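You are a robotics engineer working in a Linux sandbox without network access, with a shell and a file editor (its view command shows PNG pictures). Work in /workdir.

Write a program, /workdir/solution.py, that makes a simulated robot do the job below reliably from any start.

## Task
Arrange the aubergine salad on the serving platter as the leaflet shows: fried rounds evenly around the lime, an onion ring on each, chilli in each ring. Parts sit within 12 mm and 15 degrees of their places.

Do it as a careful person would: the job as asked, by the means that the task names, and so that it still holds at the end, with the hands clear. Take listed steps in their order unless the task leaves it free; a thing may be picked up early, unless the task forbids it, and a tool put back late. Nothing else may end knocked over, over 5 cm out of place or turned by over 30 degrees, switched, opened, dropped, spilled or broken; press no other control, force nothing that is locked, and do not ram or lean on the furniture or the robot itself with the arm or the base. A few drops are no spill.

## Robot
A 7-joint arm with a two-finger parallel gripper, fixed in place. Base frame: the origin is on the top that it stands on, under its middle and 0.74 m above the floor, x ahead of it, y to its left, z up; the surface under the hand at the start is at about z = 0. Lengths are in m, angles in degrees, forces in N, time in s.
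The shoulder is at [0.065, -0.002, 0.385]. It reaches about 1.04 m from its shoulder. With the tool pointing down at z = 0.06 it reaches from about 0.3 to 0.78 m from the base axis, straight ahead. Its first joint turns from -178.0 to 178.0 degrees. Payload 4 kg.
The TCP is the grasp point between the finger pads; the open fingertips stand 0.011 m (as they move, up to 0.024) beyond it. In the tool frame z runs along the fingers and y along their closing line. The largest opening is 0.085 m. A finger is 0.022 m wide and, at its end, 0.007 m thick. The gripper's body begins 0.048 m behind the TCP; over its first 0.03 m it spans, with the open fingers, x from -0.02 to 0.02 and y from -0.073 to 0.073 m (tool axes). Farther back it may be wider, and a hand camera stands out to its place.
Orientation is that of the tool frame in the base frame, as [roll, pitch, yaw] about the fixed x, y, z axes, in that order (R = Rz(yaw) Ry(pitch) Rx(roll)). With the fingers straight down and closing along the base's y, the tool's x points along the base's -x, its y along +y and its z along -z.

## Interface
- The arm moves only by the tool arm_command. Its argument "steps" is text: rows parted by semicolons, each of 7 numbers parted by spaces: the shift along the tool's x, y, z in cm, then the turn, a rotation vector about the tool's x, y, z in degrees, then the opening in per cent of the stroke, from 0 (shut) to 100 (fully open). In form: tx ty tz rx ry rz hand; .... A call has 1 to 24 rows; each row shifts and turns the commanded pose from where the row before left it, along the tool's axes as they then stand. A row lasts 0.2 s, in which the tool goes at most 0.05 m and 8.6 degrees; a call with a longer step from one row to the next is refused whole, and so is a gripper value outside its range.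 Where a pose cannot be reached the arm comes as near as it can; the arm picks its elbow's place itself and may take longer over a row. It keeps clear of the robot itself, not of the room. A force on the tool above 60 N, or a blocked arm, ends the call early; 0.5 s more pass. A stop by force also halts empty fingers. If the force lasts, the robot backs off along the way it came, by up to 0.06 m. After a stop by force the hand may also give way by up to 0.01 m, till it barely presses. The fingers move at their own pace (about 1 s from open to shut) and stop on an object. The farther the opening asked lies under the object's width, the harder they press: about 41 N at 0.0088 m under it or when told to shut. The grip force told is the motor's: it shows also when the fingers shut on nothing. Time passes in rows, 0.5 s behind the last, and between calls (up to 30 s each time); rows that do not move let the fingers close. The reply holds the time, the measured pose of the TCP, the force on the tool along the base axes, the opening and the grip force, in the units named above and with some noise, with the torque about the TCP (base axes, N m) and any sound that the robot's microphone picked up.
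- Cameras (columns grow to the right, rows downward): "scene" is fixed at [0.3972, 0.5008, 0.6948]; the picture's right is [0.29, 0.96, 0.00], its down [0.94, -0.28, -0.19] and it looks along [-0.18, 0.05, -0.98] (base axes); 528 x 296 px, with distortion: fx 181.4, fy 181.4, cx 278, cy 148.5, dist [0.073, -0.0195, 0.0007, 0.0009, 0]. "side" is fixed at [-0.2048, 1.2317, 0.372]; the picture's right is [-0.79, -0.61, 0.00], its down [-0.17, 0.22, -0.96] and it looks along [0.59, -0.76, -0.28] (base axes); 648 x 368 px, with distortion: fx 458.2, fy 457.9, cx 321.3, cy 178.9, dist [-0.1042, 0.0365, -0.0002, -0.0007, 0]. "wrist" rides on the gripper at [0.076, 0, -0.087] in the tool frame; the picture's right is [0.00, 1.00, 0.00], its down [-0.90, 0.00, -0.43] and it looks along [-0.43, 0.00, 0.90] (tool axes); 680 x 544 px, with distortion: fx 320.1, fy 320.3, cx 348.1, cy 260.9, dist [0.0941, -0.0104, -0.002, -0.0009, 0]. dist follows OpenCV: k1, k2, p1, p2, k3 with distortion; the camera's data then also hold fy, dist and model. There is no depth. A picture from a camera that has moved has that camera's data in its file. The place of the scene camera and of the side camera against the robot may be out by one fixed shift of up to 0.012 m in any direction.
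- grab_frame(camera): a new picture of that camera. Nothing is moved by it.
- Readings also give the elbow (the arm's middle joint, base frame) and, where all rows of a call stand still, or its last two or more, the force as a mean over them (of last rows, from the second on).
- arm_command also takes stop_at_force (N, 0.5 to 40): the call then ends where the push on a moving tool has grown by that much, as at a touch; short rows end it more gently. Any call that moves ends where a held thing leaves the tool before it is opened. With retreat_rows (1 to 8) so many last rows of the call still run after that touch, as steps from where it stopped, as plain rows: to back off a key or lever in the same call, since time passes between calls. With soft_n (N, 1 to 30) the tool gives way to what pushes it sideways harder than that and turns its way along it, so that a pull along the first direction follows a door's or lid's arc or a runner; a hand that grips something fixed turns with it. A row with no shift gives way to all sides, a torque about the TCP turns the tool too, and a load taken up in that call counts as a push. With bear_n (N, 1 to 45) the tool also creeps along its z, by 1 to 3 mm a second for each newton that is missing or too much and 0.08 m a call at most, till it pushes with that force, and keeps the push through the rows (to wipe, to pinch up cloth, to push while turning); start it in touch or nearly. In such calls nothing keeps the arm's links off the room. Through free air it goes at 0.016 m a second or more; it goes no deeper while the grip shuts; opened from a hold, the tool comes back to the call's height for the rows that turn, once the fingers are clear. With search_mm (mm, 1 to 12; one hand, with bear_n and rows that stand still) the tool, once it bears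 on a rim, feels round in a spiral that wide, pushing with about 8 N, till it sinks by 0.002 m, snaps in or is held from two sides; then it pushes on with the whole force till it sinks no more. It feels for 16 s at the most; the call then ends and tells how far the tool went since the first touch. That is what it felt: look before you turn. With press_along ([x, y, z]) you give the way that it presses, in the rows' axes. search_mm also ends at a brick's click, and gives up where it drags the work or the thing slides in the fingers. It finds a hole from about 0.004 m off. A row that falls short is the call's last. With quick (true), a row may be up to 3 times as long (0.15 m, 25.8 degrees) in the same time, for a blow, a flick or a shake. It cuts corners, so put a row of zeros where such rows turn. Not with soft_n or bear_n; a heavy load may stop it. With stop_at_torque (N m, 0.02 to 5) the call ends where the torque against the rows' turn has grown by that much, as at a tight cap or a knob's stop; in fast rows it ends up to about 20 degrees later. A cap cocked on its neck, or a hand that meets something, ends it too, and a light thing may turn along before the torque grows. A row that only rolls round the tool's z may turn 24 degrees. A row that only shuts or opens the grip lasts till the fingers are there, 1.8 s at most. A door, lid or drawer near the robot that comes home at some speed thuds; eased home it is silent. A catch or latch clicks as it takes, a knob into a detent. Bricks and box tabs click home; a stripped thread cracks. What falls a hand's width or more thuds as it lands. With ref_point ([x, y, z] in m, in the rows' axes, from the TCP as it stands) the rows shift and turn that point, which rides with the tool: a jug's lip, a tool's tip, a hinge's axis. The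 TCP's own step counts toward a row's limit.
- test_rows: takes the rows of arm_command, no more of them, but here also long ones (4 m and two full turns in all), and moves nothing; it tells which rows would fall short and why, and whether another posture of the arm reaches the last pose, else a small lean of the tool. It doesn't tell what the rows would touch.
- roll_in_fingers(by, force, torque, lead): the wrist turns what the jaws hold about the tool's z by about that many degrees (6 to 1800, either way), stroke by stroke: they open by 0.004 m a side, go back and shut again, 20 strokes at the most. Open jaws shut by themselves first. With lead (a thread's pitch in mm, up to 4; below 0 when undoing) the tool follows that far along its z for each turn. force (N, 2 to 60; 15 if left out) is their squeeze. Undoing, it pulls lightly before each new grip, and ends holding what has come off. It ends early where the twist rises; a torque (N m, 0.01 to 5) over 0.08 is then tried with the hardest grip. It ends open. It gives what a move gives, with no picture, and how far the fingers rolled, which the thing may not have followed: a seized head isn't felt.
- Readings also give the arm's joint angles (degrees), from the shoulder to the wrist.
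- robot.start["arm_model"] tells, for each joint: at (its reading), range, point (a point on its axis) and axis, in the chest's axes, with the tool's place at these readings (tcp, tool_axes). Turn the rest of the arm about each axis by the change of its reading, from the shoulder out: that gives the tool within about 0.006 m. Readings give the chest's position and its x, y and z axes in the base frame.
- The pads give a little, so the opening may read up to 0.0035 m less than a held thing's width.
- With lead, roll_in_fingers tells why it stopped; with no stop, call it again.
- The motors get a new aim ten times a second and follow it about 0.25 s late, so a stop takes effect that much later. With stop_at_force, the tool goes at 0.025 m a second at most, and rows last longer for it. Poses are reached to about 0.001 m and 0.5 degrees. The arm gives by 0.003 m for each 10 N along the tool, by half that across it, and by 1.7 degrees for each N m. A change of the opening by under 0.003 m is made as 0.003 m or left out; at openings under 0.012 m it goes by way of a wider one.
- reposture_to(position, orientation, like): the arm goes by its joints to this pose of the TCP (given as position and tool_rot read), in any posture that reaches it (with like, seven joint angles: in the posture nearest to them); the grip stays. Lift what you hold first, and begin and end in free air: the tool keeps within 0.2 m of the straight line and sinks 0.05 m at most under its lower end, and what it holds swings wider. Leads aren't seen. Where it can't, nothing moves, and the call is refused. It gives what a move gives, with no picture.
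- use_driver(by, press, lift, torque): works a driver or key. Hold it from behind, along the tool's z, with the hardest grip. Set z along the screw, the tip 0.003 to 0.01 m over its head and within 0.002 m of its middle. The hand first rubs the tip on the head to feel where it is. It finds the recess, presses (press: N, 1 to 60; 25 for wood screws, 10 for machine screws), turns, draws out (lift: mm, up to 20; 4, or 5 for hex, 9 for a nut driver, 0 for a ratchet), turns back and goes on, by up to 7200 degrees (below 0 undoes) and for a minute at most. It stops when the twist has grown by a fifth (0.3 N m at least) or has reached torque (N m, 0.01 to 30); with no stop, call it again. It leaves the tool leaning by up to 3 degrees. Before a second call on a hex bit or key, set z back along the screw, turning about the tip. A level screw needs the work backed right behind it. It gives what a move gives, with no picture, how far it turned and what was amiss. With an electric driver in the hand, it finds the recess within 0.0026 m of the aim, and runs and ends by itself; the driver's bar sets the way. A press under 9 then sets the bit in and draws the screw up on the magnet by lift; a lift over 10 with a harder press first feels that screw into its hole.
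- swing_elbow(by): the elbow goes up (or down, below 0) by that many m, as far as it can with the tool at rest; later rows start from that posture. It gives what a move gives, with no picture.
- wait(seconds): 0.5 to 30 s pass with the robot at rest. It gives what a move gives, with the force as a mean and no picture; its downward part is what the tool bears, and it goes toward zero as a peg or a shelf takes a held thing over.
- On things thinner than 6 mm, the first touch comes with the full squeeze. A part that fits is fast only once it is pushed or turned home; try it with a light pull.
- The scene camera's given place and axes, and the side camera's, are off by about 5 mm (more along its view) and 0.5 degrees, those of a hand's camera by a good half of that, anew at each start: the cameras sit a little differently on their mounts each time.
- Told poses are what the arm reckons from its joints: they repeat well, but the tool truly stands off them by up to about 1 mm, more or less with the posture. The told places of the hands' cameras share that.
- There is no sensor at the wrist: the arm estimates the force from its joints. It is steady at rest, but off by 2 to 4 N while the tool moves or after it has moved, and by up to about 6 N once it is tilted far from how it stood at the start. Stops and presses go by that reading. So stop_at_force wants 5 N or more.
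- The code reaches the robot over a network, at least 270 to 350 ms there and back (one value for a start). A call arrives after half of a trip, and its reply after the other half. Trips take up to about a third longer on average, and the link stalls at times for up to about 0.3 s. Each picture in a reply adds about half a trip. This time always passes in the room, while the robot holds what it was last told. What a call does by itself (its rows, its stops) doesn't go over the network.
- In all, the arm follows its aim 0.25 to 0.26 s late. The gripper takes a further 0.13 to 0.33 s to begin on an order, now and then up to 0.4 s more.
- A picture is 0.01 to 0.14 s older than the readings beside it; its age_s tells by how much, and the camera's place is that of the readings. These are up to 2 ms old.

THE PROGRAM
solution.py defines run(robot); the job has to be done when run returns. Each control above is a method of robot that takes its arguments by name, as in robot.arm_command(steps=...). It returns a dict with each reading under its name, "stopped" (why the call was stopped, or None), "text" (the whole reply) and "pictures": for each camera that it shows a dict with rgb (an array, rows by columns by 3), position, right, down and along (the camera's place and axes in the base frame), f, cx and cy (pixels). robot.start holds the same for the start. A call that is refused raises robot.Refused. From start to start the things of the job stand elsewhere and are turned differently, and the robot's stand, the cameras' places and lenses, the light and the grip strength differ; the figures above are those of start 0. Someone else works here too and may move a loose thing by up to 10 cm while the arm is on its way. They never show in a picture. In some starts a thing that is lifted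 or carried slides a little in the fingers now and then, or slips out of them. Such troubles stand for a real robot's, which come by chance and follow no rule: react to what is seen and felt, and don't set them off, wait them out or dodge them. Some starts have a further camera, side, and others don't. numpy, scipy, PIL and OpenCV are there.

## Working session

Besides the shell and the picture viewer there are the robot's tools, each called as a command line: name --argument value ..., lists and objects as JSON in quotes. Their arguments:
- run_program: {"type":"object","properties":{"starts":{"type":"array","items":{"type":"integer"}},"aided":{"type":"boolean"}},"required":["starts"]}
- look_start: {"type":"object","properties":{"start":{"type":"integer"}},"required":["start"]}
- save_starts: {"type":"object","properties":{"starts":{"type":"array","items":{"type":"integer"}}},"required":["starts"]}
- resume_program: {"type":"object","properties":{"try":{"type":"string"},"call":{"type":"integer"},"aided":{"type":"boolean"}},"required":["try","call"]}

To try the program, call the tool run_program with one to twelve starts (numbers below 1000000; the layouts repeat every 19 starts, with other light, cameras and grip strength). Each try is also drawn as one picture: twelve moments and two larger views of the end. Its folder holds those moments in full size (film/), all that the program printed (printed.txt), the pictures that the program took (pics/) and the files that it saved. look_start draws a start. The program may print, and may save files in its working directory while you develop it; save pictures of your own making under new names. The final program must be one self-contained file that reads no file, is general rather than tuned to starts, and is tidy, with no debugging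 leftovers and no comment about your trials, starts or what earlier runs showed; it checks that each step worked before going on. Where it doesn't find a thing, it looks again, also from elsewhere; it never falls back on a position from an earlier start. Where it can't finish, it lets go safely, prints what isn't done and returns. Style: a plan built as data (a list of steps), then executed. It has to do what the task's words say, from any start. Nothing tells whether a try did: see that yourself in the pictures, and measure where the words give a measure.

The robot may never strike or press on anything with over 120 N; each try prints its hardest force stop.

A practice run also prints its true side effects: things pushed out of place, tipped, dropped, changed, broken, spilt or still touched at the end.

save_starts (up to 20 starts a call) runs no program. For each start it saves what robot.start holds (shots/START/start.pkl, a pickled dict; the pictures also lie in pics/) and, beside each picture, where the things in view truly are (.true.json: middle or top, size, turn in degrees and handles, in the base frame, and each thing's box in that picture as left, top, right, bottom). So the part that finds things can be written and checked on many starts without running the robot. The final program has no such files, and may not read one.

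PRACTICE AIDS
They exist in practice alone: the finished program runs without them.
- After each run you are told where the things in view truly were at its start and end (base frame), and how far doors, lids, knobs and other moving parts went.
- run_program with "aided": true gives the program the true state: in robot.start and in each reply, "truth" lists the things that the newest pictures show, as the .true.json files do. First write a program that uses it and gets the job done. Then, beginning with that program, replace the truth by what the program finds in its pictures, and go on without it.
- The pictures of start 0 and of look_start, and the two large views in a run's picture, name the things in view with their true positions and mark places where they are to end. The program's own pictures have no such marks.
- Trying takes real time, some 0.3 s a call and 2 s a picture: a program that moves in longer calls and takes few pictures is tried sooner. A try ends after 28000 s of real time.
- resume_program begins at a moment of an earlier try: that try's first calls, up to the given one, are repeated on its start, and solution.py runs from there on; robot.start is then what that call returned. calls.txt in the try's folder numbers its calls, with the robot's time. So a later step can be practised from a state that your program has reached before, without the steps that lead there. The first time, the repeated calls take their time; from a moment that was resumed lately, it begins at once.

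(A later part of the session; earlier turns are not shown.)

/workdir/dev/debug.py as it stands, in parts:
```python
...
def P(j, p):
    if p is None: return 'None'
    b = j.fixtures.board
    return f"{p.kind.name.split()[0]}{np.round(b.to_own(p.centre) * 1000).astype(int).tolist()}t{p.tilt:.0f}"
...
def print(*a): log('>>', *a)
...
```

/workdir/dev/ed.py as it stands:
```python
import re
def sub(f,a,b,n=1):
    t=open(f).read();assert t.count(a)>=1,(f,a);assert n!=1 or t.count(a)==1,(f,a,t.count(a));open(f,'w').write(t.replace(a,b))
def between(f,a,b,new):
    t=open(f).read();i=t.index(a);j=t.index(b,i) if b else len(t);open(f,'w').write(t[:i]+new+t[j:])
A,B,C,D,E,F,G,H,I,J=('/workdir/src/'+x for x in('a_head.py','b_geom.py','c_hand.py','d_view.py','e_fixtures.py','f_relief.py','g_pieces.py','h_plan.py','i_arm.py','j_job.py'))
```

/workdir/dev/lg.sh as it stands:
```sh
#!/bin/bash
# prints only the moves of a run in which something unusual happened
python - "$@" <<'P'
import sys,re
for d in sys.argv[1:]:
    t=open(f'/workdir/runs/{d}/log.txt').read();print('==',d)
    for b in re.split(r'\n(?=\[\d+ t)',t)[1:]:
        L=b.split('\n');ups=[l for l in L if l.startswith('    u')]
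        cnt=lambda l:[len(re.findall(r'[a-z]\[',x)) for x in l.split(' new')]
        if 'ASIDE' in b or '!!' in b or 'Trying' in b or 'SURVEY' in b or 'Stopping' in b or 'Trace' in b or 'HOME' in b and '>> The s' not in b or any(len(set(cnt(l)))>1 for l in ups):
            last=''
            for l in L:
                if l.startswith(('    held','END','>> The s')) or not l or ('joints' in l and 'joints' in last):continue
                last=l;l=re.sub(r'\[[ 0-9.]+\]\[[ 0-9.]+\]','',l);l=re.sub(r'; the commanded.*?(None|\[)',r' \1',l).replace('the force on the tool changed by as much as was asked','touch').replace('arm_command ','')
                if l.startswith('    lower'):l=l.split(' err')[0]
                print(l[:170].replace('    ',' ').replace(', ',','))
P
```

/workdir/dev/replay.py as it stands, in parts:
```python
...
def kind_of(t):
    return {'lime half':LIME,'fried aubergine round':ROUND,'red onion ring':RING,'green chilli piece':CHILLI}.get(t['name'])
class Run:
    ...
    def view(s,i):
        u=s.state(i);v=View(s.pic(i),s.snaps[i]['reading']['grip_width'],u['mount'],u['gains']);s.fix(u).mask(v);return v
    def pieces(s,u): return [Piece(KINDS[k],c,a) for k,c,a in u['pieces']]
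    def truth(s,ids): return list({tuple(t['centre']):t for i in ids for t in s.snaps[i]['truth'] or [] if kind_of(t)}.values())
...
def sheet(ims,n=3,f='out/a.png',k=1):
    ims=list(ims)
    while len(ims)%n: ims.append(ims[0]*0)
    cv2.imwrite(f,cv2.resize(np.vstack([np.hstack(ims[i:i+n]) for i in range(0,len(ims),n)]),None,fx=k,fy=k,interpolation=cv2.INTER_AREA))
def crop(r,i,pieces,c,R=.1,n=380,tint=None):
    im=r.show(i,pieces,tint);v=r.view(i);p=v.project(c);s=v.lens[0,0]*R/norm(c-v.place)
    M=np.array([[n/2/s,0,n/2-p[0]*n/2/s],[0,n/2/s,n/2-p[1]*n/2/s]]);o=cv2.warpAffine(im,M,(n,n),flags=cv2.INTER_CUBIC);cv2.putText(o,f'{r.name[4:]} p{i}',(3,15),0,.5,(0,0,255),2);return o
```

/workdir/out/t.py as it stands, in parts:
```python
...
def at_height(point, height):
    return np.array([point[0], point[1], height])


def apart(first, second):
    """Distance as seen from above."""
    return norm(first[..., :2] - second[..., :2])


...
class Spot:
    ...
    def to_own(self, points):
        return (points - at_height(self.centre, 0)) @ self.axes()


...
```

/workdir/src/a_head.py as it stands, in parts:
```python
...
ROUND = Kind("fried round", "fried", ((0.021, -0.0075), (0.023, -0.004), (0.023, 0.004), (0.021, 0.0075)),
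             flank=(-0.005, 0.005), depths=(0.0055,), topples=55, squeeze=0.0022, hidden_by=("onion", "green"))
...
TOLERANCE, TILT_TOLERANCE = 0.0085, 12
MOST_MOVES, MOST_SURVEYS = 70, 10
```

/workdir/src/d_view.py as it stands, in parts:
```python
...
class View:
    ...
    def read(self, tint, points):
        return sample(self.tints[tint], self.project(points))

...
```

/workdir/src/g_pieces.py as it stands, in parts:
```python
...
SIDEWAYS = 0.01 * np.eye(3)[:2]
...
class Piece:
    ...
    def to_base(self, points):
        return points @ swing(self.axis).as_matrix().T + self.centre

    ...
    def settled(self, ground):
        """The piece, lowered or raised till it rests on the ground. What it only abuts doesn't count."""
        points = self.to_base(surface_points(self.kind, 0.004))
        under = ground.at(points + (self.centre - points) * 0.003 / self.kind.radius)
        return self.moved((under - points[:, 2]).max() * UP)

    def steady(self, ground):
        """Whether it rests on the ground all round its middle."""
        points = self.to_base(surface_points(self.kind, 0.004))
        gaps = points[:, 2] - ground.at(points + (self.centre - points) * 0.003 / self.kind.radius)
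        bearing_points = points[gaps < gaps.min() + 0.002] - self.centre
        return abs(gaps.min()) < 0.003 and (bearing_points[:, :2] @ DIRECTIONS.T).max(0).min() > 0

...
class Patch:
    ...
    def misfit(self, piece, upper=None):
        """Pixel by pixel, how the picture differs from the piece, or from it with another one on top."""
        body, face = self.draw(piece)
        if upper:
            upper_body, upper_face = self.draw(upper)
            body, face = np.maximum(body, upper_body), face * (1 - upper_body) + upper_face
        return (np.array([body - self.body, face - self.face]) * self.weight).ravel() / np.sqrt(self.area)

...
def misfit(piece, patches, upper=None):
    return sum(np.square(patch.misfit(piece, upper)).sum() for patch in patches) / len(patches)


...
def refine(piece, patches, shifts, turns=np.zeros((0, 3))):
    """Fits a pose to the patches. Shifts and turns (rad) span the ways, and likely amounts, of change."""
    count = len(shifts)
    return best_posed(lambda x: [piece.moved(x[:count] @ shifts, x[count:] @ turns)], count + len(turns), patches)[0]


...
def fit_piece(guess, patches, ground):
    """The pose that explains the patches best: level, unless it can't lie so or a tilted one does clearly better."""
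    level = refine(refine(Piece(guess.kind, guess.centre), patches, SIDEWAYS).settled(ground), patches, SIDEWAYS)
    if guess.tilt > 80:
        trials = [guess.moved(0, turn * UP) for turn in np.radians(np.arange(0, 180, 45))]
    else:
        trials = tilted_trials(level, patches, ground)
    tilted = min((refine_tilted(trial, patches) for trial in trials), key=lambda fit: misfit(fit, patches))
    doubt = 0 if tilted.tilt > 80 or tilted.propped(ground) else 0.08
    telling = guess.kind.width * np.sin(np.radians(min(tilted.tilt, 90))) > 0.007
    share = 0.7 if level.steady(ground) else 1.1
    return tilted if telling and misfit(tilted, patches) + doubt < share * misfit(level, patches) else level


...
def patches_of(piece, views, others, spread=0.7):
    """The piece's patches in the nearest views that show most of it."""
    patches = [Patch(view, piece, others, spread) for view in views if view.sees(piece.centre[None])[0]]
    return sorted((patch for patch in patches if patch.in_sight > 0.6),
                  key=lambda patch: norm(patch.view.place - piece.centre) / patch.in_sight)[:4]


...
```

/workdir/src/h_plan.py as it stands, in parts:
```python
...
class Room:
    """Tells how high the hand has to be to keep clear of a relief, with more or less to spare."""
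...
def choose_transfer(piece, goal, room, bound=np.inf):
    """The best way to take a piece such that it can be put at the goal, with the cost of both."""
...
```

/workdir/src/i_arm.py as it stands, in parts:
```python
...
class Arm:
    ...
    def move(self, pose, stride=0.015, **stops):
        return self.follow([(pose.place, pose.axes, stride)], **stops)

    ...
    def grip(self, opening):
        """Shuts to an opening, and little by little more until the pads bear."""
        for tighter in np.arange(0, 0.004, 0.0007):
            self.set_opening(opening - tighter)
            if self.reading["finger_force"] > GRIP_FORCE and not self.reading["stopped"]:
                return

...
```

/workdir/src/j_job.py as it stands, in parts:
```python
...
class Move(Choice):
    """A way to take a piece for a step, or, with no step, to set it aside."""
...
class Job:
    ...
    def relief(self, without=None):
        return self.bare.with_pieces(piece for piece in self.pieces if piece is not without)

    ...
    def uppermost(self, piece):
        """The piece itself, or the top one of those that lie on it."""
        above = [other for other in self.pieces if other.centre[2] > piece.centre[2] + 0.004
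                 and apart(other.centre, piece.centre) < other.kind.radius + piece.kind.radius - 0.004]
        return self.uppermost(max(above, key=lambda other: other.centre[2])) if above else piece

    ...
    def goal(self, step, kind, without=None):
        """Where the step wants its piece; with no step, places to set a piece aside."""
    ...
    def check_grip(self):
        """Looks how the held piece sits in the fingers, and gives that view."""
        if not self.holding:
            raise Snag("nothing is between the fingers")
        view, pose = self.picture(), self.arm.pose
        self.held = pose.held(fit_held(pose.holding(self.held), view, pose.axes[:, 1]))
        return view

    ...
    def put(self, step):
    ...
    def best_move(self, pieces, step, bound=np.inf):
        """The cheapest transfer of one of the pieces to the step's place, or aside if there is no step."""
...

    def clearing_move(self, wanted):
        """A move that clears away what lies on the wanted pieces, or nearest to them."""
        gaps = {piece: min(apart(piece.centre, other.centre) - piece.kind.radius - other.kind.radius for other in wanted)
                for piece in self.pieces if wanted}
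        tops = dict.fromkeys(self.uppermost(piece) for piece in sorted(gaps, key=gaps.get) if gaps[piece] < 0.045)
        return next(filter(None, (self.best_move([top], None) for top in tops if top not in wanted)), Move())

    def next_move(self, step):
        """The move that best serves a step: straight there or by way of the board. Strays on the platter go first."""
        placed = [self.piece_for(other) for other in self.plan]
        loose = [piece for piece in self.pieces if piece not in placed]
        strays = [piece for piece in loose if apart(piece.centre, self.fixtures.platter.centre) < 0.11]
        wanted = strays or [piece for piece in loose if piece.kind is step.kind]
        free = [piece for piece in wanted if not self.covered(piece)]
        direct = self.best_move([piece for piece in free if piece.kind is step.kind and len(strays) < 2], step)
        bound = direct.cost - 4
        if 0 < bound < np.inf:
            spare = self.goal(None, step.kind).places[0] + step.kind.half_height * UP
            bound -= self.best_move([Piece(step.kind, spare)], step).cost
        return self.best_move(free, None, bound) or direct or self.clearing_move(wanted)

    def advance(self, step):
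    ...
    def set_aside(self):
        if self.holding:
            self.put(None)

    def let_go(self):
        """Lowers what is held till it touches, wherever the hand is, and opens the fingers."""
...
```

run_program --starts '[19,20,21,22,29,30,35,23]' --aided true

```text
start 19: the program ran to its end; ended at 1634 s after 588 calls; force stops 0; side effects: none; picture: runs/018_start19/film.png
truly, at the start (base frame, m): serving platter middle [0.27, 0.749, 0.011], turned -85.0 degrees; lime half middle [0.481, 0.43, 0.011], turned -180.0 degrees; fried aubergine round middle [0.118, 0.574, 0.013], turned -178.0 degrees; red onion ring middle [0.388, 0.365, 0.017], turned 69.0 degrees; green chilli piece middle [0.086, 0.507, 0.007], turned -174.0 degrees; fried aubergine round middle [0.239, 0.473, 0.019], turned 36.0 degrees; red onion ring middle [0.315, 0.495, 0.017], turned 0.0 degrees; green chilli piece middle [0.259, 0.359, 0.019], turned 126.0 degrees; fried aubergine round middle [0.19, 0.556, 0.019], turned -24.0 degrees; red onion ring middle [0.385, 0.495, 0.017], turned 0.0 degrees; green chilli piece middle [0.242, 0.414, 0.019], turned -77.0 degrees; fried aubergine round middle [0.162, 0.481, 0.019], turned -71.0 degrees; red onion ring middle [0.321, 0.344, 0.017], turned 154.0 degrees; green chilli piece middle [0.108, 0.38, 0.007], turned -104.0 degrees; fried aubergine round middle [0.11, 0.299, 0.007], turned -178.0 degrees; red onion ring middle [0.306, 0.428, 0.017], turned 105.0 degrees
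truly, at the end (base frame, m): serving platter middle [0.27, 0.749, 0.011], turned -85.0 degrees; lime half middle [0.27, 0.75, 0.017], turned -179.0 degrees; fried aubergine round middle [0.227, 0.713, 0.013], turned 176.0 degrees; red onion ring middle [0.29, 0.698, 0.026], turned 105.0 degrees; green chilli piece middle [0.281, 0.806, 0.027], turned -179.0 degrees; fried aubergine round middle [0.328, 0.754, 0.013], turned 16.0 degrees; red onion ring middle [0.328, 0.755, 0.026], turned 7.0 degrees; green chilli piece middle [0.219, 0.781, 0.027], turned 47.0 degrees; fried aubergine round middle [0.281, 0.805, 0.013], turned -26.0 degrees; red onion ring middle [0.282, 0.805, 0.026], turned 17.0 degrees; green chilli piece middle [0.326, 0.756, 0.027], turned -73.0 degrees; fried aubergine round middle [0.221, 0.779, 0.013], turned -50.0 degrees; red onion ring middle [0.227, 0.713, 0.026], turned 145.0 degrees; green chilli piece middle [0.229, 0.713, 0.027], turned -147.0 degrees; fried aubergine round middle [0.289, 0.698, 0.013], turned 169.0 degrees; red onion ring middle [0.222, 0.78, 0.026], turned 122.0 degrees
>> Trying again: DROP fried round.
>> Trying again: DROP onion ring.
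>> Trying again: DROP chilli piece.
>> Trying again: DROP chilli piece.
>> The salad is arranged.
END robot time 1633.5 cpu 572 pics 194

start 20: the program ran to its end; ended at 2866 s after 1121 calls; force stops 0; side effects: none; picture: runs/018_start20/film.png
truly, at the start (base frame, m): serving platter middle [0.34, 0.8, 0.011], turned -90.0 degrees; lime half middle [0.406, 0.405, 0.023], turned 98.0 degrees; fried aubergine round middle [0.181, 0.627, 0.016], turned -63.0 degrees; red onion ring middle [0.309, 0.476, 0.017], turned 162.0 degrees; green chilli piece middle [0.046, 0.512, 0.007], turned 8.0 degrees; fried aubergine round middle [0.303, 0.389, 0.019], turned 176.0 degrees; red onion ring middle [0.256, 0.59, 0.017], turned -162.0 degrees; green chilli piece middle [0.077, 0.491, 0.007], turned 7.0 degrees; fried aubergine round middle [0.36, 0.617, 0.019], turned 66.0 degrees; red onion ring middle [0.564, 0.455, 0.005], turned 15.0 degrees; green chilli piece middle [0.42, 0.513, 0.019], turned -143.0 degrees; fried aubergine round middle [0.449, 0.616, 0.019], turned -134.0 degrees; red onion ring middle [0.12, 0.319, 0.005], turned 44.0 degrees; green chilli piece middle [0.145, 0.384, 0.007], turned 125.0 degrees; fried aubergine round middle [0.135, 0.544, 0.007], turned 107.0 degrees; red onion ring middle [0.209, 0.412, 0.017], turned 95.0 degrees
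truly, at the end (base frame, m): serving platter middle [0.34, 0.8, 0.011], turned -90.0 degrees; lime half middle [0.341, 0.804, 0.017], turned -173.0 degrees; fried aubergine round middle [0.294, 0.833, 0.013], turned 3.0 degrees; red onion ring middle [0.294, 0.834, 0.026], turned 147.0 degrees; green chilli piece middle [0.395, 0.801, 0.027], turned -38.0 degrees; fried aubergine round middle [0.357, 0.746, 0.013], turned -134.0 degrees; red onion ring middle [0.358, 0.855, 0.026], turned -164.0 degrees; green chilli piece middle [0.292, 0.835, 0.027], turned -1.0 degrees; fried aubergine round middle [0.397, 0.8, 0.013], turned 48.0 degrees; red onion ring middle [0.397, 0.801, 0.026], turned 35.0 degrees; green chilli piece middle [0.355, 0.856, 0.027], turned 172.0 degrees; fried aubergine round middle [0.357, 0.854, 0.013], turned -111.0 degrees; red onion ring middle [0.295, 0.766, 0.026], turned 38.0 degrees; green chilli piece middle [0.356, 0.748, 0.027], turned 110.0 degrees; fried aubergine round middle [0.295, 0.768, 0.013], turned 105.0 degrees; red onion ring middle [0.358, 0.746, 0.026], turned 95.0 degrees
>> Trying again: stopped in row 10: the held thing left the tool; the commanded pose is now the measured one.
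>> Trying again: DROP onion ring.
>> Trying again: the piece didn't come up.
>> Trying again: the piece didn't come up.
>> Trying again: DROP chilli piece.
>> Trying again: DROP chilli piece.
>> The salad is arranged.
END robot time 2865.9 cpu 871 pics 375

start 21: the program ran to its end; ended at 1365 s after 506 calls; force stops 0; side effects: none; picture: runs/018_start21/film.png
truly, at the start (base frame, m): serving platter middle [0.761, 0.367, 0.011], turned -135.0 degrees; lime half middle [0.622, -0.042, 0.011], turned -64.0 degrees; fried aubergine round middle [0.556, 0.308, 0.019], turned -45.0 degrees; red onion ring middle [0.419, 0.293, 0.005], turned -123.0 degrees; green chilli piece middle [0.595, 0.276, 0.019], turned -34.0 degrees; fried aubergine round middle [0.512, 0.356, 0.007], turned -122.0 degrees; red onion ring middle [0.712, -0.02, 0.005], turned -121.0 degrees; green chilli piece middle [0.54, 0.083, 0.019], turned -62.0 degrees; fried aubergine round middle [0.685, 0.19, 0.019], turned -159.0 degrees; red onion ring middle [0.563, 0.216, 0.017], turned 29.0 degrees; green chilli piece middle [0.665, 0.03, 0.007], turned 8.0 degrees; fried aubergine round middle [0.588, 0.151, 0.019], turned 140.0 degrees; red onion ring middle [0.462, 0.197, 0.017], turned 118.0 degrees; green chilli piece middle [0.518, 0.146, 0.019], turned 21.0 degrees; fried aubergine round middle [0.509, 0.262, 0.019], turned -121.0 degrees; red onion ring middle [0.403, 0.115, 0.012], turned 174.0 degrees
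truly, at the end (base frame, m): serving platter middle [0.761, 0.367, 0.011], turned -135.0 degrees; lime half middle [0.762, 0.368, 0.017], turned -60.0 degrees; fried aubergine round middle [0.753, 0.423, 0.013], turned -5.0 degrees; red onion ring middle [0.753, 0.425, 0.026], turned -131.0 degrees; green chilli piece middle [0.752, 0.426, 0.027], turned -35.0 degrees; fried aubergine round middle [0.734, 0.318, 0.013], turned -25.0 degrees; red onion ring middle [0.707, 0.379, 0.026], turned -111.0 degrees; green chilli piece middle [0.802, 0.331, 0.027], turned -52.0 degrees; fried aubergine round middle [0.813, 0.394, 0.013], turned -148.0 degrees; red onion ring middle [0.814, 0.393, 0.026], turned 33.0 degrees; green chilli piece middle [0.813, 0.395, 0.027], turned 40.0 degrees; fried aubergine round middle [0.802, 0.328, 0.013], turned 128.0 degrees; red onion ring middle [0.802, 0.327, 0.026], turned 116.0 degrees; green chilli piece middle [0.706, 0.38, 0.027], turned 25.0 degrees; fried aubergine round middle [0.706, 0.378, 0.013], turned -170.0 degrees; red onion ring middle [0.735, 0.318, 0.026], turned 140.0 degrees
>> Trying again: DROP lime half.
>> Trying again: DROP fried round.
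>> Trying again: DROP onion ring.
>> Trying again: DROP chilli piece.
>> Trying again: DROP chilli piece.
>> The salad is arranged.
END robot time 1364.5 cpu 475 pics 165

start 22: the program ran to its end; ended at 2052 s after 707 calls; force stops 0; side effects: none; picture: runs/018_start22/film.png
truly, at the start (base frame, m): serving platter middle [0.77, 0.299, 0.011], turned -141.0 degrees; lime half middle [0.565, -0.015, 0.023], turned -64.0 degrees; fried aubergine round middle [0.361, 0.171, 0.007], turned -46.0 degrees; red onion ring middle [0.654, 0.056, 0.017], turned 157.0 degrees; green chilli piece middle [0.637, 0.121, 0.019], turned -97.0 degrees; fried aubergine round middle [0.418, 0.236, 0.007], turned -63.0 degrees; red onion ring middle [0.47, 0.134, 0.017], turned -103.0 degrees; green chilli piece middle [0.625, -0.077, 0.007], turned -152.0 degrees; fried aubergine round middle [0.329, 0.111, 0.009], turned 46.0 degrees; red onion ring middle [0.597, 0.195, 0.017], turned 33.0 degrees; green chilli piece middle [0.397, 0.145, 0.007], turned 47.0 degrees; fried aubergine round middle [0.512, 0.321, 0.007], turned 65.0 degrees; red onion ring middle [0.484, 0.051, 0.017], turned -24.0 degrees; green chilli piece middle [0.67, 0.135, 0.019], turned 177.0 degrees; fried aubergine round middle [0.509, 0.191, 0.019], turned -121.0 degrees; red onion ring middle [0.561, 0.139, 0.017], turned -44.0 degrees
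truly, at the end (base frame, m): serving platter middle [0.77, 0.299, 0.011], turned -141.0 degrees; lime half middle [0.771, 0.299, 0.017], turned -40.0 degrees; fried aubergine round middle [0.717, 0.314, 0.013], turned -51.0 degrees; red onion ring middle [0.824, 0.319, 0.026], turned 173.0 degrees; green chilli piece middle [0.769, 0.359, 0.027], turned -13.0 degrees; fried aubergine round middle [0.808, 0.255, 0.013], turned -98.0 degrees; red onion ring middle [0.718, 0.315, 0.026], turned -51.0 degrees; green chilli piece middle [0.808, 0.256, 0.027], turned -123.0 degrees; fried aubergine round middle [0.737, 0.252, 0.013], turned -3.0 degrees; red onion ring middle [0.77, 0.357, 0.026], turned 32.0 degrees; green chilli piece middle [0.739, 0.253, 0.027], turned -176.0 degrees; fried aubergine round middle [0.823, 0.32, 0.013], turned 53.0 degrees; red onion ring middle [0.739, 0.251, 0.026], turned -33.0 degrees; green chilli piece middle [0.824, 0.321, 0.027], turned -170.0 degrees; fried aubergine round middle [0.769, 0.357, 0.013], turned -98.0 degrees; red onion ring middle [0.808, 0.255, 0.026], turned -40.0 degrees
 4: the held thing left the tool; the commanded pose is now the measured one.
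>> Trying again: nothing is between the fingers.
>> Trying again: DROP onion ring.
>> Trying again: the piece didn't come up.
>> Trying again: the piece can't be taken as planned.
>> Trying again: the piece can't be taken as planned.
>> Trying again: the piece didn't come up.
>> Trying again: the piece didn't come up.
>> Trying again: the piece didn't come up.
>> Trying again: the piece didn't come up.
>> Trying again: the piece didn't come up.
>> Trying again: DROP chilli piece.
>> Trying again: DROP chilli piece.
>> Trying again: the arm fell short.
>> The salad is arranged.
END robot time 2052.1 cpu 756 pics 223

start 29: the program ran to its end; ended at 2108 s after 750 calls; force stops 0; side effects: none; picture: runs/018_start29/film.png
truly, at the start (base frame, m): serving platter middle [0.851, 0.366, 0.011], turned -131.0 degrees; lime half middle [0.635, 0.02, 0.023], turned -45.0 degrees; fried aubergine round middle [0.706, 0.249, 0.019], turned -87.0 degrees; red onion ring middle [0.358, 0.183, 0.009], turned 48.0 degrees; green chilli piece middle [0.559, 0.07, 0.019], turned -41.0 degrees; fried aubergine round middle [0.658, 0.171, 0.019], turned 44.0 degrees; red onion ring middle [0.523, 0.115, 0.017], turned 97.0 degrees; green chilli piece middle [0.665, 0.103, 0.019], turned 179.0 degrees; fried aubergine round middle [0.57, 0.251, 0.019], turned -158.0 degrees; red onion ring middle [0.708, 0.125, 0.017], turned -64.0 degrees; green chilli piece middle [0.805, 0.151, 0.019], turned 139.0 degrees; fried aubergine round middle [0.689, -0.049, 0.007], turned -172.0 degrees; red onion ring middle [0.558, 0.467, 0.005], turned 179.0 degrees; green chilli piece middle [0.449, 0.089, 0.007], turned -99.0 degrees; fried aubergine round middle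 [0.64, 0.412, 0.007], turned -107.0 degrees; red onion ring middle [0.708, 0.036, 0.014], turned -138.0 degrees
truly, at the end (base frame, m): serving platter middle [0.851, 0.366, 0.011], turned -131.0 degrees; lime half middle [0.855, 0.368, 0.017], turned 50.0 degrees; fried aubergine round middle [0.9, 0.395, 0.013], turned -82.0 degrees; red onion ring middle [0.795, 0.372, 0.026], turned 52.0 degrees; green chilli piece middle [0.831, 0.315, 0.027], turned -5.0 degrees; fried aubergine round middle [0.84, 0.422, 0.013], turned 92.0 degrees; red onion ring middle [0.832, 0.313, 0.026], turned 104.0 degrees; green chilli piece middle [0.896, 0.332, 0.027], turned -113.0 degrees; fried aubergine round middle [0.795, 0.372, 0.013], turned 175.0 degrees; red onion ring middle [0.896, 0.329, 0.026], turned -51.0 degrees; green chilli piece middle [0.901, 0.399, 0.027], turned 171.0 degrees; fried aubergine round middle [0.831, 0.312, 0.013], turned -125.0 degrees; red onion ring middle [0.84, 0.422, 0.026], turned 166.0 degrees; green chilli piece middle [0.795, 0.374, 0.027], turned -22.0 degrees; fried aubergine round middle [0.895, 0.329, 0.013], turned -143.0 degrees; red onion ring middle [0.902, 0.396, 0.026], turned -66.0 degrees
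>> Trying again: the piece isn't where it was.
>> Trying again: DROP fried round.
>> Trying again: the piece didn't come up.
>> Trying again: the piece didn't come up.
>> Trying again: DROP onion ring.
>> Trying again: the piece didn't come up.
>> Trying again: the piece didn't come up.
>> Trying again: the piece didn't come up.
>> Trying again: DROP chilli piece.
>> Trying again: DROP chilli piece.
>> The salad is arranged.
END robot time 2108.2 cpu 762 pics 238

start 30: the program ran to its end; ended at 2544 s after 891 calls; force stops 0; side effects: none; picture: runs/018_start30/film.png
truly, at the start (base frame, m): serving platter middle [0.839, 0.481, 0.011], turned -67.0 degrees; lime half middle [0.634, 0.053, 0.023], turned 47.0 degrees; fried aubergine round middle [0.438, 0.203, 0.007], turned 78.0 degrees; red onion ring middle [0.472, 0.117, 0.009], turned -50.0 degrees; green chilli piece middle [0.809, -0.017, 0.007], turned 142.0 degrees; fried aubergine round middle [0.711, 0.294, 0.019], turned 26.0 degrees; red onion ring middle [0.752, 0.147, 0.017], turned -131.0 degrees; green chilli piece middle [0.492, 0.176, 0.007], turned -115.0 degrees; fried aubergine round middle [0.504, 0.305, 0.007], turned -108.0 degrees; red onion ring middle [0.724, -0.015, 0.005], turned -176.0 degrees; green chilli piece middle [0.588, 0.39, 0.007], turned -46.0 degrees; fried aubergine round middle [0.744, 0.228, 0.019], turned -138.0 degrees; red onion ring middle [0.539, 0.2, 0.017], turned 79.0 degrees; green chilli piece middle [0.631, 0.145, 0.019], turned 107.0 degrees; fried aubergine round middle [0.615, 0.297, 0.019], turned -121.0 degrees; red onion ring middle [0.605, 0.183, 0.017], turned -51.0 degrees
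truly, at the end (base frame, m): serving platter middle [0.839, 0.481, 0.011], turned -67.0 degrees; lime half middle [0.839, 0.48, 0.017], turned 174.0 degrees; fried aubergine round middle [0.785, 0.493, 0.013], turned -1.0 degrees; red onion ring middle [0.81, 0.432, 0.026], turned -49.0 degrees; fried aubergine round middle [0.88, 0.436, 0.013], turned 14.0 degrees; red onion ring middle [0.893, 0.503, 0.026], turned -113.0 degrees; fried aubergine round middle [0.809, 0.433, 0.013], turned -114.0 degrees; red onion ring middle [0.785, 0.494, 0.026], turned -147.0 degrees; green chilli piece middle [0.878, 0.439, 0.027], turned -44.0 degrees; fried aubergine round middle [0.835, 0.538, 0.013], turned -101.0 degrees; red onion ring middle [0.879, 0.437, 0.026], turned 84.0 degrees; green chilli piece middle [0.833, 0.54, 0.027], turned 130.0 degrees; fried aubergine round middle [0.891, 0.502, 0.013], turned -117.0 degrees; red onion ring middle [0.835, 0.539, 0.026], turned -26.0 degrees; green chilli piece middle [0.81, 0.433, 0.027], turned 96.0 degrees; cane mat middle [0.445, 0.113, 0.008], turned -45.0 degrees
>> Trying again: DROP lime half.
>> Trying again: the piece isn't where it was.
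>> Trying again: DROP fried round.
>> Trying again: DROP onion ring.
>> Trying again: DROP chilli piece.
>> Trying again: the piece can't be taken as planned.
>> Trying again: the piece can't be taken as planned.
>> Trying again: DROP chilli piece.
>> The salad is arranged.
END robot time 2544.1 cpu 889 pics 301

start 35: the program ran to its end; ended at 1865 s after 669 calls; force stops 0; side effects: none; picture: runs/018_start35/film.png
truly, at the start (base frame, m): serving platter middle [0.795, 0.418, 0.011], turned 134.0 degrees; lime half middle [0.6, 0.055, 0.023], turned -45.0 degrees; fried aubergine round middle [0.521, 0.397, 0.007], turned -103.0 degrees; red onion ring middle [0.612, 0.133, 0.017], turned 128.0 degrees; green chilli piece middle [0.352, 0.353, 0.007], turned 6.0 degrees; fried aubergine round middle [0.637, 0.206, 0.019], turned -76.0 degrees; red onion ring middle [0.446, 0.176, 0.017], turned 156.0 degrees; green chilli piece middle [0.564, 0.148, 0.019], turned -101.0 degrees; fried aubergine round middle [0.453, 0.302, 0.007], turned 33.0 degrees; red onion ring middle [0.709, 0.251, 0.017], turned -95.0 degrees; green chilli piece middle [0.594, 0.341, 0.019], turned 23.0 degrees; fried aubergine round middle [0.605, 0.278, 0.019], turned -122.0 degrees; red onion ring middle [0.522, 0.247, 0.017], turned -134.0 degrees; green chilli piece middle [0.334, 0.19, 0.011], turned -161.0 degrees; fried aubergine round middle [0.65, 0.008, 0.007], turned 154.0 degrees; red onion ring middle [0.424, 0.375, 0.005], turned 99.0 degrees
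truly, at the end (base frame, m): serving platter middle [0.795, 0.418, 0.011], turned 134.0 degrees; lime half middle [0.797, 0.421, 0.017], turned 9.0 degrees; fried aubergine round middle [0.851, 0.426, 0.013], turned -116.0 degrees; red onion ring middle [0.806, 0.475, 0.026], turned 147.0 degrees; green chilli piece middle [0.747, 0.445, 0.027], turned -3.0 degrees; fried aubergine round middle [0.805, 0.474, 0.013], turned -54.0 degrees; red onion ring middle [0.754, 0.38, 0.026], turned 162.0 degrees; green chilli piece middle [0.82, 0.366, 0.027], turned -86.0 degrees; fried aubergine round middle [0.754, 0.38, 0.013], turned 95.0 degrees; red onion ring middle [0.852, 0.425, 0.026], turned -86.0 degrees; green chilli piece middle [0.853, 0.426, 0.027], turned 31.0 degrees; fried aubergine round middle [0.819, 0.367, 0.013], turned -82.0 degrees; red onion ring middle [0.747, 0.446, 0.026], turned -149.0 degrees; green chilli piece middle [0.753, 0.38, 0.027], turned 164.0 degrees; fried aubergine round middle [0.746, 0.446, 0.013], turned 123.0 degrees; red onion ring middle [0.819, 0.367, 0.026], turned 79.0 degrees
>> Trying again: DROP fried round.
>> Trying again: DROP onion ring.
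>> Trying again: the piece isn't where it was.
>> Trying again: DROP chilli piece.
>> Trying again: DROP chilli piece.
>> Trying again: stopped in row 5: the held thing left the tool; the commanded pose is now the measured one.
>> The salad is arranged.
END robot time 1864.7 cpu 603 pics 219

start 23: the program ran to its end; ended at 2456 s after 931 calls; force stops 0; side effects: none; picture: runs/018_start23/film.png
truly, at the start (base frame, m): serving platter middle [0.769, 0.28, 0.011], turned -136.0 degrees; lime half middle [0.672, 0.134, 0.023], turned -35.0 degrees; fried aubergine round middle [0.556, 0.23, 0.019], turned -44.0 degrees; red onion ring middle [0.304, 0.179, 0.005], turned -23.0 degrees; green chilli piece middle [0.639, -0.052, 0.007], turned -134.0 degrees; fried aubergine round middle [0.596, 0.177, 0.019], turned 137.0 degrees; red onion ring middle [0.413, 0.286, 0.005], turned -156.0 degrees; green chilli piece middle [0.441, 0.092, 0.019], turned 147.0 degrees; fried aubergine round middle [0.718, 0.084, 0.019], turned -22.0 degrees; red onion ring middle [0.706, -0.111, 0.005], turned -14.0 degrees; green chilli piece middle [0.621, -0.112, 0.007], turned -38.0 degrees; fried aubergine round middle [0.498, 0.193, 0.019], turned -22.0 degrees; red onion ring middle [0.418, 0.004, 0.005], turned 158.0 degrees; green chilli piece middle [0.648, 0.038, 0.019], turned -45.0 degrees; fried aubergine round middle [0.533, 0.33, 0.007], turned 66.0 degrees; red onion ring middle [0.532, 0.102, 0.017], turned 82.0 degrees
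truly, at the end (base frame, m): serving platter middle [0.769, 0.28, 0.011], turned -136.0 degrees; lime half middle [0.771, 0.281, 0.017], turned -4.0 degrees; fried aubergine round middle [0.743, 0.231, 0.013], turned -31.0 degrees; red onion ring middle [0.744, 0.231, 0.026], turned -42.0 degrees; green chilli piece middle [0.822, 0.306, 0.027], turned -54.0 degrees; fried aubergine round middle [0.76, 0.336, 0.013], turned -101.0 degrees; red onion ring middle [0.761, 0.336, 0.026], turned -172.0 degrees; green chilli piece middle [0.76, 0.337, 0.027], turned 164.0 degrees; fried aubergine round middle [0.822, 0.304, 0.013], turned -17.0 degrees; red onion ring middle [0.822, 0.305, 0.026], turned 22.0 degrees; green chilli piece middle [0.716, 0.292, 0.027], turned -91.0 degrees; fried aubergine round middle [0.716, 0.289, 0.013], turned -52.0 degrees; red onion ring middle [0.715, 0.29, 0.026], turned 162.0 degrees; green chilli piece middle [0.743, 0.232, 0.027], turned 12.0 degrees; fried aubergine round middle [0.811, 0.239, 0.013], turned 66.0 degrees; red onion ring middle [0.81, 0.239, 0.026], turned 129.0 degrees
>> Trying again: DROP lime half.
>> Trying again: DROP fried round.
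>> Trying again: the piece can't be taken as planned.
>> Trying again: the piece can't be taken as planned.
>> Trying again: the piece isn't where it was.
>> Trying again: DROP onion ring.
>> Trying again: DROP chilli piece.
>> Trying again: DROP chilli piece.
>> Trying again: the piece didn't come up.
>> The salad is arranged.
END robot time 2456.1 cpu 796 pics 315
```

```bash
cd /workdir && cat - <<'E' | dev/t.sh
ims=[]
for s in (19,20,21,22,29,30,35,23):
    r=Run(f'018_start{s}');u=r.upd[-1];ims.append(crop(r,u['views'][-1],[],at_height(u['fix'][1][0],.02),.1,300))
sheet(ims,4)
E
dev/lg.sh 018_start22 | cut -c1-150 | head -90
```

```text
== 018_start22
[18 t43] lime half in the middle: lime[81,-73,23]t0 direct cost 1.8 lean 10 tw 0 z 44.7
 lower lean 10 tw 0 z 44.7
 !! 30 stopped in row 10: touch None [1.2,1.2,0.3]
 lower lean 10 tw 0 z 40.5
[98 t251] fried round at 306 degrees: fried[-195,-86,8]t0 direct cost 2.8 lean 5 tw -22 z 25.2
 u9 [32,33] gone fried[-177,-151,8]t0 chilli[-152,-78,9]t66 new fried[-176,-150,14]t25 chilli[-151,-79,7]t90
 lower lean 0 tw -20 z 24.3
 !! 105 stopped in row 2: the held thing left the tool None [-0.9,1.8,2.4]
 lower lean 5 tw -21 z 33.2
 u10 [36,37] gone fried[-46,265,16]t5 new fried[-45,267,14]t0
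[118 t299] fried round at 18 degrees: fried[-176,-150,14]t25 direct cost 4.0 lean -5 tw 32 z 34.8
 u11 [38,39] gone fried[-176,-150,14]t25 chilli[-151,-79,7]t90 new fried[-175,-152,8]t0 chilli[-151,-78,7]t90
 lower lean 10 tw 90 z 26.8
 !! 127 stopped in row 1: the held thing left the tool None [1.2,-0.2,-1.6]
 !! 129 stopped in row 4: the held thing left the tool None [-1.2,0.8,0.8]
>> Trying again: stopped in row 4: the held thing left the tool; the commanded pose is now the measured one.
>> Trying again: nothing is between the fingers.
 HOME [-5,48,-3,109,10,14,-10]
SURVEY u14 pics..52 [1,5,5,5] platter r 0.770 ['chilli[-153,-78,7]t90']
[161 t438] fried round at 18 degrees: fried[-177,-151,8]t0 direct cost 5.0 lean 10 tw 90 z 25.9
 HOME [41,66,45,62,127,-54,-152]
 u16 [55,56] gone fried[-177,-151,8]t0 chilli[-153,-78,7]t90 new fried[-175,-151,14]t21 chilli[-150,-78,7]t90
 lower lean 0 tw 89 z 30.5
 lower lean 10 tw 43 z 33.2
[243 t654] onion ring at 306 degrees: onion[-92,-36,17]t0 direct cost 2.2 lean 5 tw 0 z 38.4
 u24 [80,81] gone chilli[-150,-78,7]t90 new chilli[-153,-79,7]t90
 lower lean 5 tw 0 z 38.4
>> Trying again: DROP onion ring.
 u25 [83,84] gone new onion[30,255,22]t41
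[264 t718] onion ring at 306 degrees: onion[30,255,22]t41 direct cost 16.8 lean 40 tw 15 z 45.6
 lower lean 40 tw 15 z 45.3
>> Trying again: the piece didn't come up.
 HOME [7,64,-15,84,8,-4,14]
 u28 [89,90] gone new onion[33,255,21]t37
[289 t796] onion ring at 306 degrees: onion[33,255,21]t36 ASIDE cost 23.5 lean 60 tw -2 z 40.8
>> Trying again: the piece can't be taken as planned.
 u32 [97,98] gone fried[28,352,14]t0 new fried[28,349,14]t0
[303 t848] onion ring at 306 degrees: onion[33,255,21]t36 direct cost 24.6 lean 50 tw 13 z 44.1
>> Trying again: the piece can't be taken as planned.
 HOME [7,66,-14,92,7,-25,13]
SURVEY u34 pics..108 [1,5,5,5] platter r 0.770 ['onion[32,256,22]t37','chilli[-153,-79,7]t90']
[335 t967] onion ring at 306 degrees: onion[33,255,21]t37 direct cost 27.7 lean 50 tw 13 z 44.1
 lower lean 50 tw 14 z 44.1
>> Trying again: the piece didn't come up.
 u38 [115,116] gone new onion[36,256,22]t31
[358 t1033] onion ring at 306 degrees: onion[36,255,20]t32 direct cost 26.9 lean 50 tw 8 z 42.9
 lower lean 55 tw 10 z 42.6
>> Trying again: the piece didn't come up.
 HOME [-8,76,-39,94,-11,-36,52]
 u41 [121,122] gone new onion[38,255,21]t31
[384 t1111] onion ring at 306 degrees: onion[38,255,20]t30 direct cost 23.4 lean 40 tw 2 z 44.0
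 lower lean 35 tw -0 z 46.7
>> Trying again: the piece didn't come up.
 u44 [127,128] gone new onion[40,253,21]t30
[408 t1176] onion ring at 306 degrees: onion[40,253,21]t30 direct cost 23.2 lean 35 tw -2 z 45.5
 lower lean 25 tw -4 z 46.4
>> Trying again: the piece didn't come up.
 HOME [21,64,3,67,-1,23,-4]
SURVEY u47 pics..140 [1,5,5,5] platter r 0.770 ['onion[41,253,20]t31','chilli[-153,-78,7]t90']
 u48 [141,142] gone fried[28,347,14]t0 new fried[27,350,14]t0
[450 t1308] onion ring at 306 degrees: onion[41,252,21]t29 direct cost 16.5 lean 15 tw -5 z 46.5
 lower lean 10 tw -4 z 46.7
>> Trying again: the piece didn't come up.
 u51 [147,148] gone new onion[43,251,20]t28
[531 t1543] chilli piece at 234 degrees: chilli[35,73,19]t0 direct cost 8.2 lean 15 tw 0 z 41.2
 lower lean 15 tw 0 z 41.2
>> Trying again: DROP chilli piece.
 u60 [172,173] gone new chilli[-65,315,13]t0
[609 t1770] chilli piece at 18 degrees: chilli[-153,-78,7]t90 ASIDE cost 18.0 lean 5 tw -86 z 28.0
 u68 [194,195] gone chilli[-153,-78,7]t90 new chilli[-152,-78,7]t90
 lower lean 55 tw -103 z 25.5
 lower lean -30 tw -0 z 41.3
 u69 [198,199] gone chilli[-30,10,23]t5 new chilli[-33,11,19]t0
[633 t1836] chilli piece at 18 degrees: chilli[-33,11,19]t0 direct cost 8.5 lean -5 tw 0 z 40.0
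 lower lean -5 tw 0 z 40.0
>> Trying again: DROP chilli piece.
 u72 [205,206] gone new chilli[-30,267,37]t0
[654 t1901] chilli piece at 18 degrees: chilli[-30,266,37]t0 direct cost 5.3 lean 10 tw 0 z 62.7
 lower lean 10 tw 0 z 62.7
>> Trying again: the arm fell short.
 HOME [44,86,86,48,94,-80,-175]
 lower lean 10 tw -0 z 44.7
 u75 [213,214] gone fried[28,347,14]t0 new fried[28,352,14]t0
 u76 [215,216] gone fried[28,352,14]t0 new fried[27,348,14]t0
```

View /workdir/out/a.png

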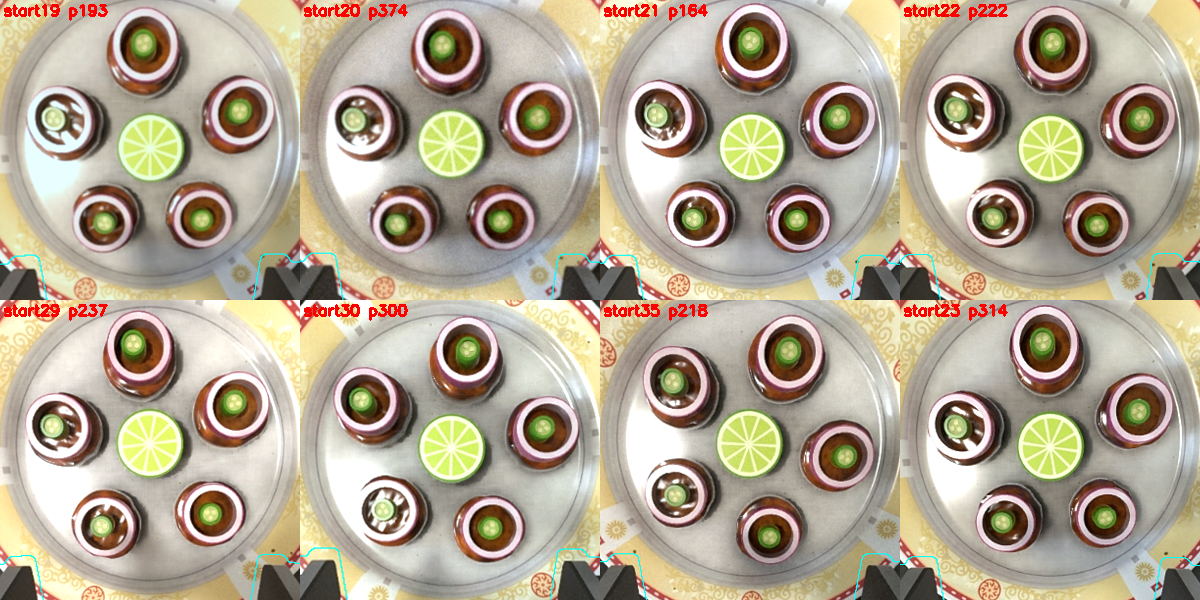

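```bash
cd /workdir && cat - <<'E' | dev/t.sh
r=Run('018_start22');ims=[]
for n in (9,11,16):
    u=r.upd[n];F=r.fix(u);c=F.board.to_base([-.176,-.151,.009]);P=[p for p in r.pieces(u) if apart(p.centre,c)<.02]
    T=[t for t in r.truth(u['views']) if apart(np.array(t['centre']),c)<.02];print(T,apart(c,F.basket.centre))
    for i in u['views']: ims.append(crop(r,i,P,c,.08,300))
    views=[r.view(i) for i in u['views']];g=F.relief();pa=patches_of(P[0],views,());lv=refine(Piece(ROUND,c).settled(g),pa,SIDEWAYS);print(P[0].tilt,misfit(P[0],pa),lv.centre[2],misfit(lv,pa),lv.steady(g))
print([t for s in r.snaps[:8] for t in s['truth'] if 'mat' in t['name']][:1])
sheet(ims,3)
E
sed -n 123,131p runs/018_start22/calls.txt | cut -c1-260; grep -A8 '^\[118' runs/018_start22/log.txt | cut -c1-120
```

```text
[{'name': 'fried aubergine round', 'centre': [0.329, 0.111, 0.009], 'size': [0.046, 0.046, 0.015], 'yaw': 46.0, 'tilt': 5, 'foot_top_z': [-0.001, 0.02]}] 0.07407192796728858
25.457337823977785 0.030438494932343955 0.0075 0.0422043725427219 True
[{'name': 'fried aubergine round', 'centre': [0.329, 0.111, 0.009], 'size': [0.046, 0.046, 0.015], 'yaw': 46.0, 'tilt': 5, 'foot_top_z': [-0.001, 0.02]}] 0.07407192796728858
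0.0 0.057112660504021924 0.0075 0.05702018885850351 True
[{'name': 'fried aubergine round', 'centre': [0.329, 0.111, 0.009], 'size': [0.046, 0.046, 0.015], 'yaw': 45.0, 'tilt': 5, 'foot_top_z': [-0.001, 0.02]}] 0.07444180992839577
21.139162732390176 0.03855365406683395 0.0075 0.05597775817746131 True
[]
123 318.4 s grab_frame
124 322.8 s arm_command
125 326.2 s arm_command
126 328.6 s arm_command
127 329.4 s arm_command
128 329.8 s grab_frame
129 331.9 s arm_command
130 336.6 s arm_command
131 340.3 s arm_command
[118 t299] fried round at 18 degrees: fried[-176, -150, 14]t25 direct cost 4.0 lean -5 tw 32 z 34.8
    u11 [38, 39] gone fried[-176, -150, 14]t25 chilli[-151, -79, 7]t90 new fried[-175, -152, 8]t0[0.05][0.87 0.89] chill
    lower lean 10 tw 90 z 26.8 err [-0.2 -0.3  0.5] F [0.8, 0.1, 0.5]
    held grip 43.8 0.0449 16.5
    !! 127 arm_command stopped in row 1: the held thing left the tool; the commanded pose is now the measured one None [
    held p40 [0.   0.92 1.81] w 45.2 F 2.9
    !! 129 arm_command stopped in row 4: the held thing left the tool; the commanded pose is now the measured one None [
>> Trying again: stopped in row 4: the held thing left the tool; the commanded pose is now the measured one.
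>> Trying again: nothing is between the fingers.
```

View /workdir/out/a.png

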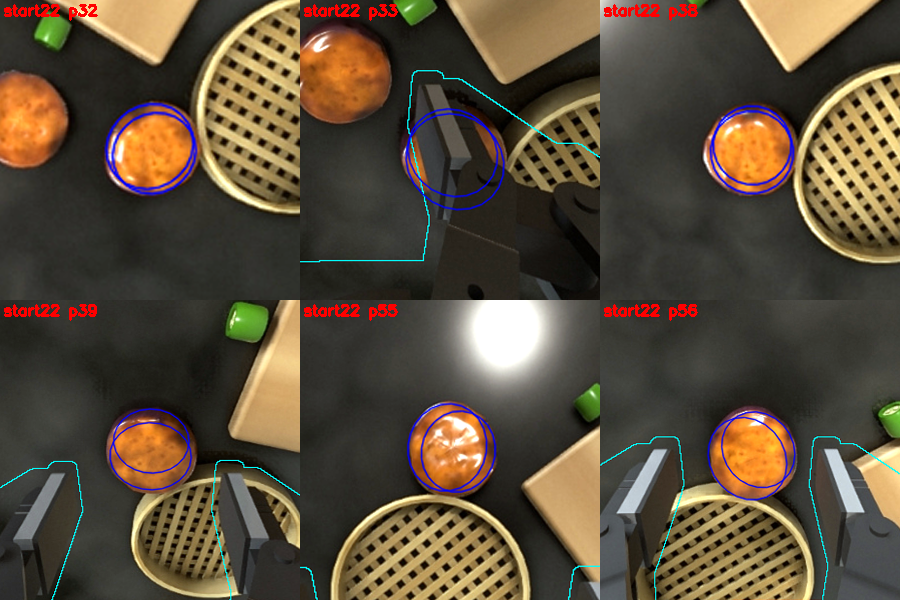

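```bash
cd /workdir && python - <<'E'
exec(open('dev/ed.py').read())
sub(G,"doubt = 0 if tilted.tilt > 80","doubt = 0.008 if tilted.tilt > 80")
sub(J,'''        """Looks how the held piece sits in the fingers, and gives that view."""
''','''        """Tightens a grip that has eased, looks how the piece sits in the fingers, and gives that view."""
        self.arm.grip(self.arm.opening)
''')
sub(J,'''        if self.holding:
            self.put(None)
''','''        if self.holding:
            self.check_grip()
            self.put(None)
''')
between(J,'    def clearing_move(self, wanted):','    def next_move(','''    def clearing_move(self, wanted, cost):
        """A move that clears away what lies on or nearest to the wanted pieces, if that is why they cost so much."""
        open_room = Room(self.bare, self.arm.pose, [])
        if not any(choose_transfer(piece, self.goal(None, piece.kind), open_room, cost).cost + CROWDING < cost
                   for piece in wanted):
            return Move()
        gaps = {piece: min(apart(piece.centre, other.centre) - piece.kind.radius - other.kind.radius for other in wanted)
                for piece in self.pieces}
        tops = dict.fromkeys(self.uppermost(piece) for piece in sorted(gaps, key=gaps.get) if gaps[piece] < 0.045)
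        return next(filter(None, (self.best_move([top], None) for top in tops if top not in wanted)), Move())

''')
sub(J,'''        return self.best_move(free, None, bound) or direct or self.clearing_move(wanted)
''','''        move = self.best_move(free, None, bound) or direct
        return move if move.cost < CROWDING else self.clearing_move(wanted, move.cost) or move
''')
sub(A,"MOST_MOVES, MOST_SURVEYS = 70, 10","CROWDING = 15\nMOST_MOVES, MOST_SURVEYS = 70, 10")
E
cat - <<'E' | dev/t.sh
# moves of things that the robot didn't make: a piece off the platter that turns up where none was, with empty fingers
for d in sorted(glob.glob('runs/0*/dbg.pkl')):
    d=d.split('/')[1]
    try: r=Run(d);F=r.fix(r.upd[0])
    except Exception: continue
    if not d.startswith(('009','016','018','017')): continue
    T0={}
    for s in r.snaps[:8]:
        for t in s['truth'] or []: T0.setdefault(t['name'],[]).append(np.array(t['centre']))
    for i,s in enumerate(r.snaps[8:],8):
        new=[t for t in s['truth'] or [] if t['name'] in T0 and min(apart(np.array(t['centre']),c) for c in T0[t['name']])>.012 and (apart(np.array(t['centre']),F.platter.centre)>.12 or not kind_of(t)) and t['centre'][2]<.03]
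        if new:
            t=new[0];c=np.array(t['centre']);print(d,i,t['name'][:9],(F.board.to_own(c)*1000).round().astype(int),t['tilt'],round(1000*min(apart(c,x) for x in T0[t['name']])),end=' | ');break
E
```

```text
009_start1 95 green chi [-70  97  19] 0 188 | 009_start11 21 fried aub [-88  70  19] 0 42 | 009_start17 27 fried aub [-93  71  19] 0 66 | 009_start5 110 green chi [  4 -92  19] 90 59 | 016_start15 9 lime half [233 -94  11] 0 87 | 016_start18 37 fried aub [-177  133    7] 0 55 | 016_start24 14 red onion [48 75 17] 0 84 | 016_start36 89 green chi [68 83 19] 0 121 | 016_start8 102 green chi [  9 -70  19] 90 83 | 017_start19 117 red onion [ 81 -59  17] 0 46 | 017_start20 27 fried aub [-216   90    7] 0 61 | 017_start26 21 green chi [231 -45   7] 0 59 | 017_start30 185 red onion [-31 -98  17] 0 44 | 018_start19 111 red onion [ 81 -58  17] 0 47 | 018_start20 35 fried aub [ 5 37 19] 0 72 | 018_start21 137 lime half [-41 -10  23] 0 249 | 018_start22 198 green chi [-31  11  19] 0 92 | 018_start23 89 red onion [-324   90    5] 0 93 | 018_start29 15 fried aub [  3 -48  19] 0 72 | 018_start30 22 fried aub [-97  91  19] 0 59 | 018_start35 86 red onion [-103  -38   17] 0 26 | 
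```

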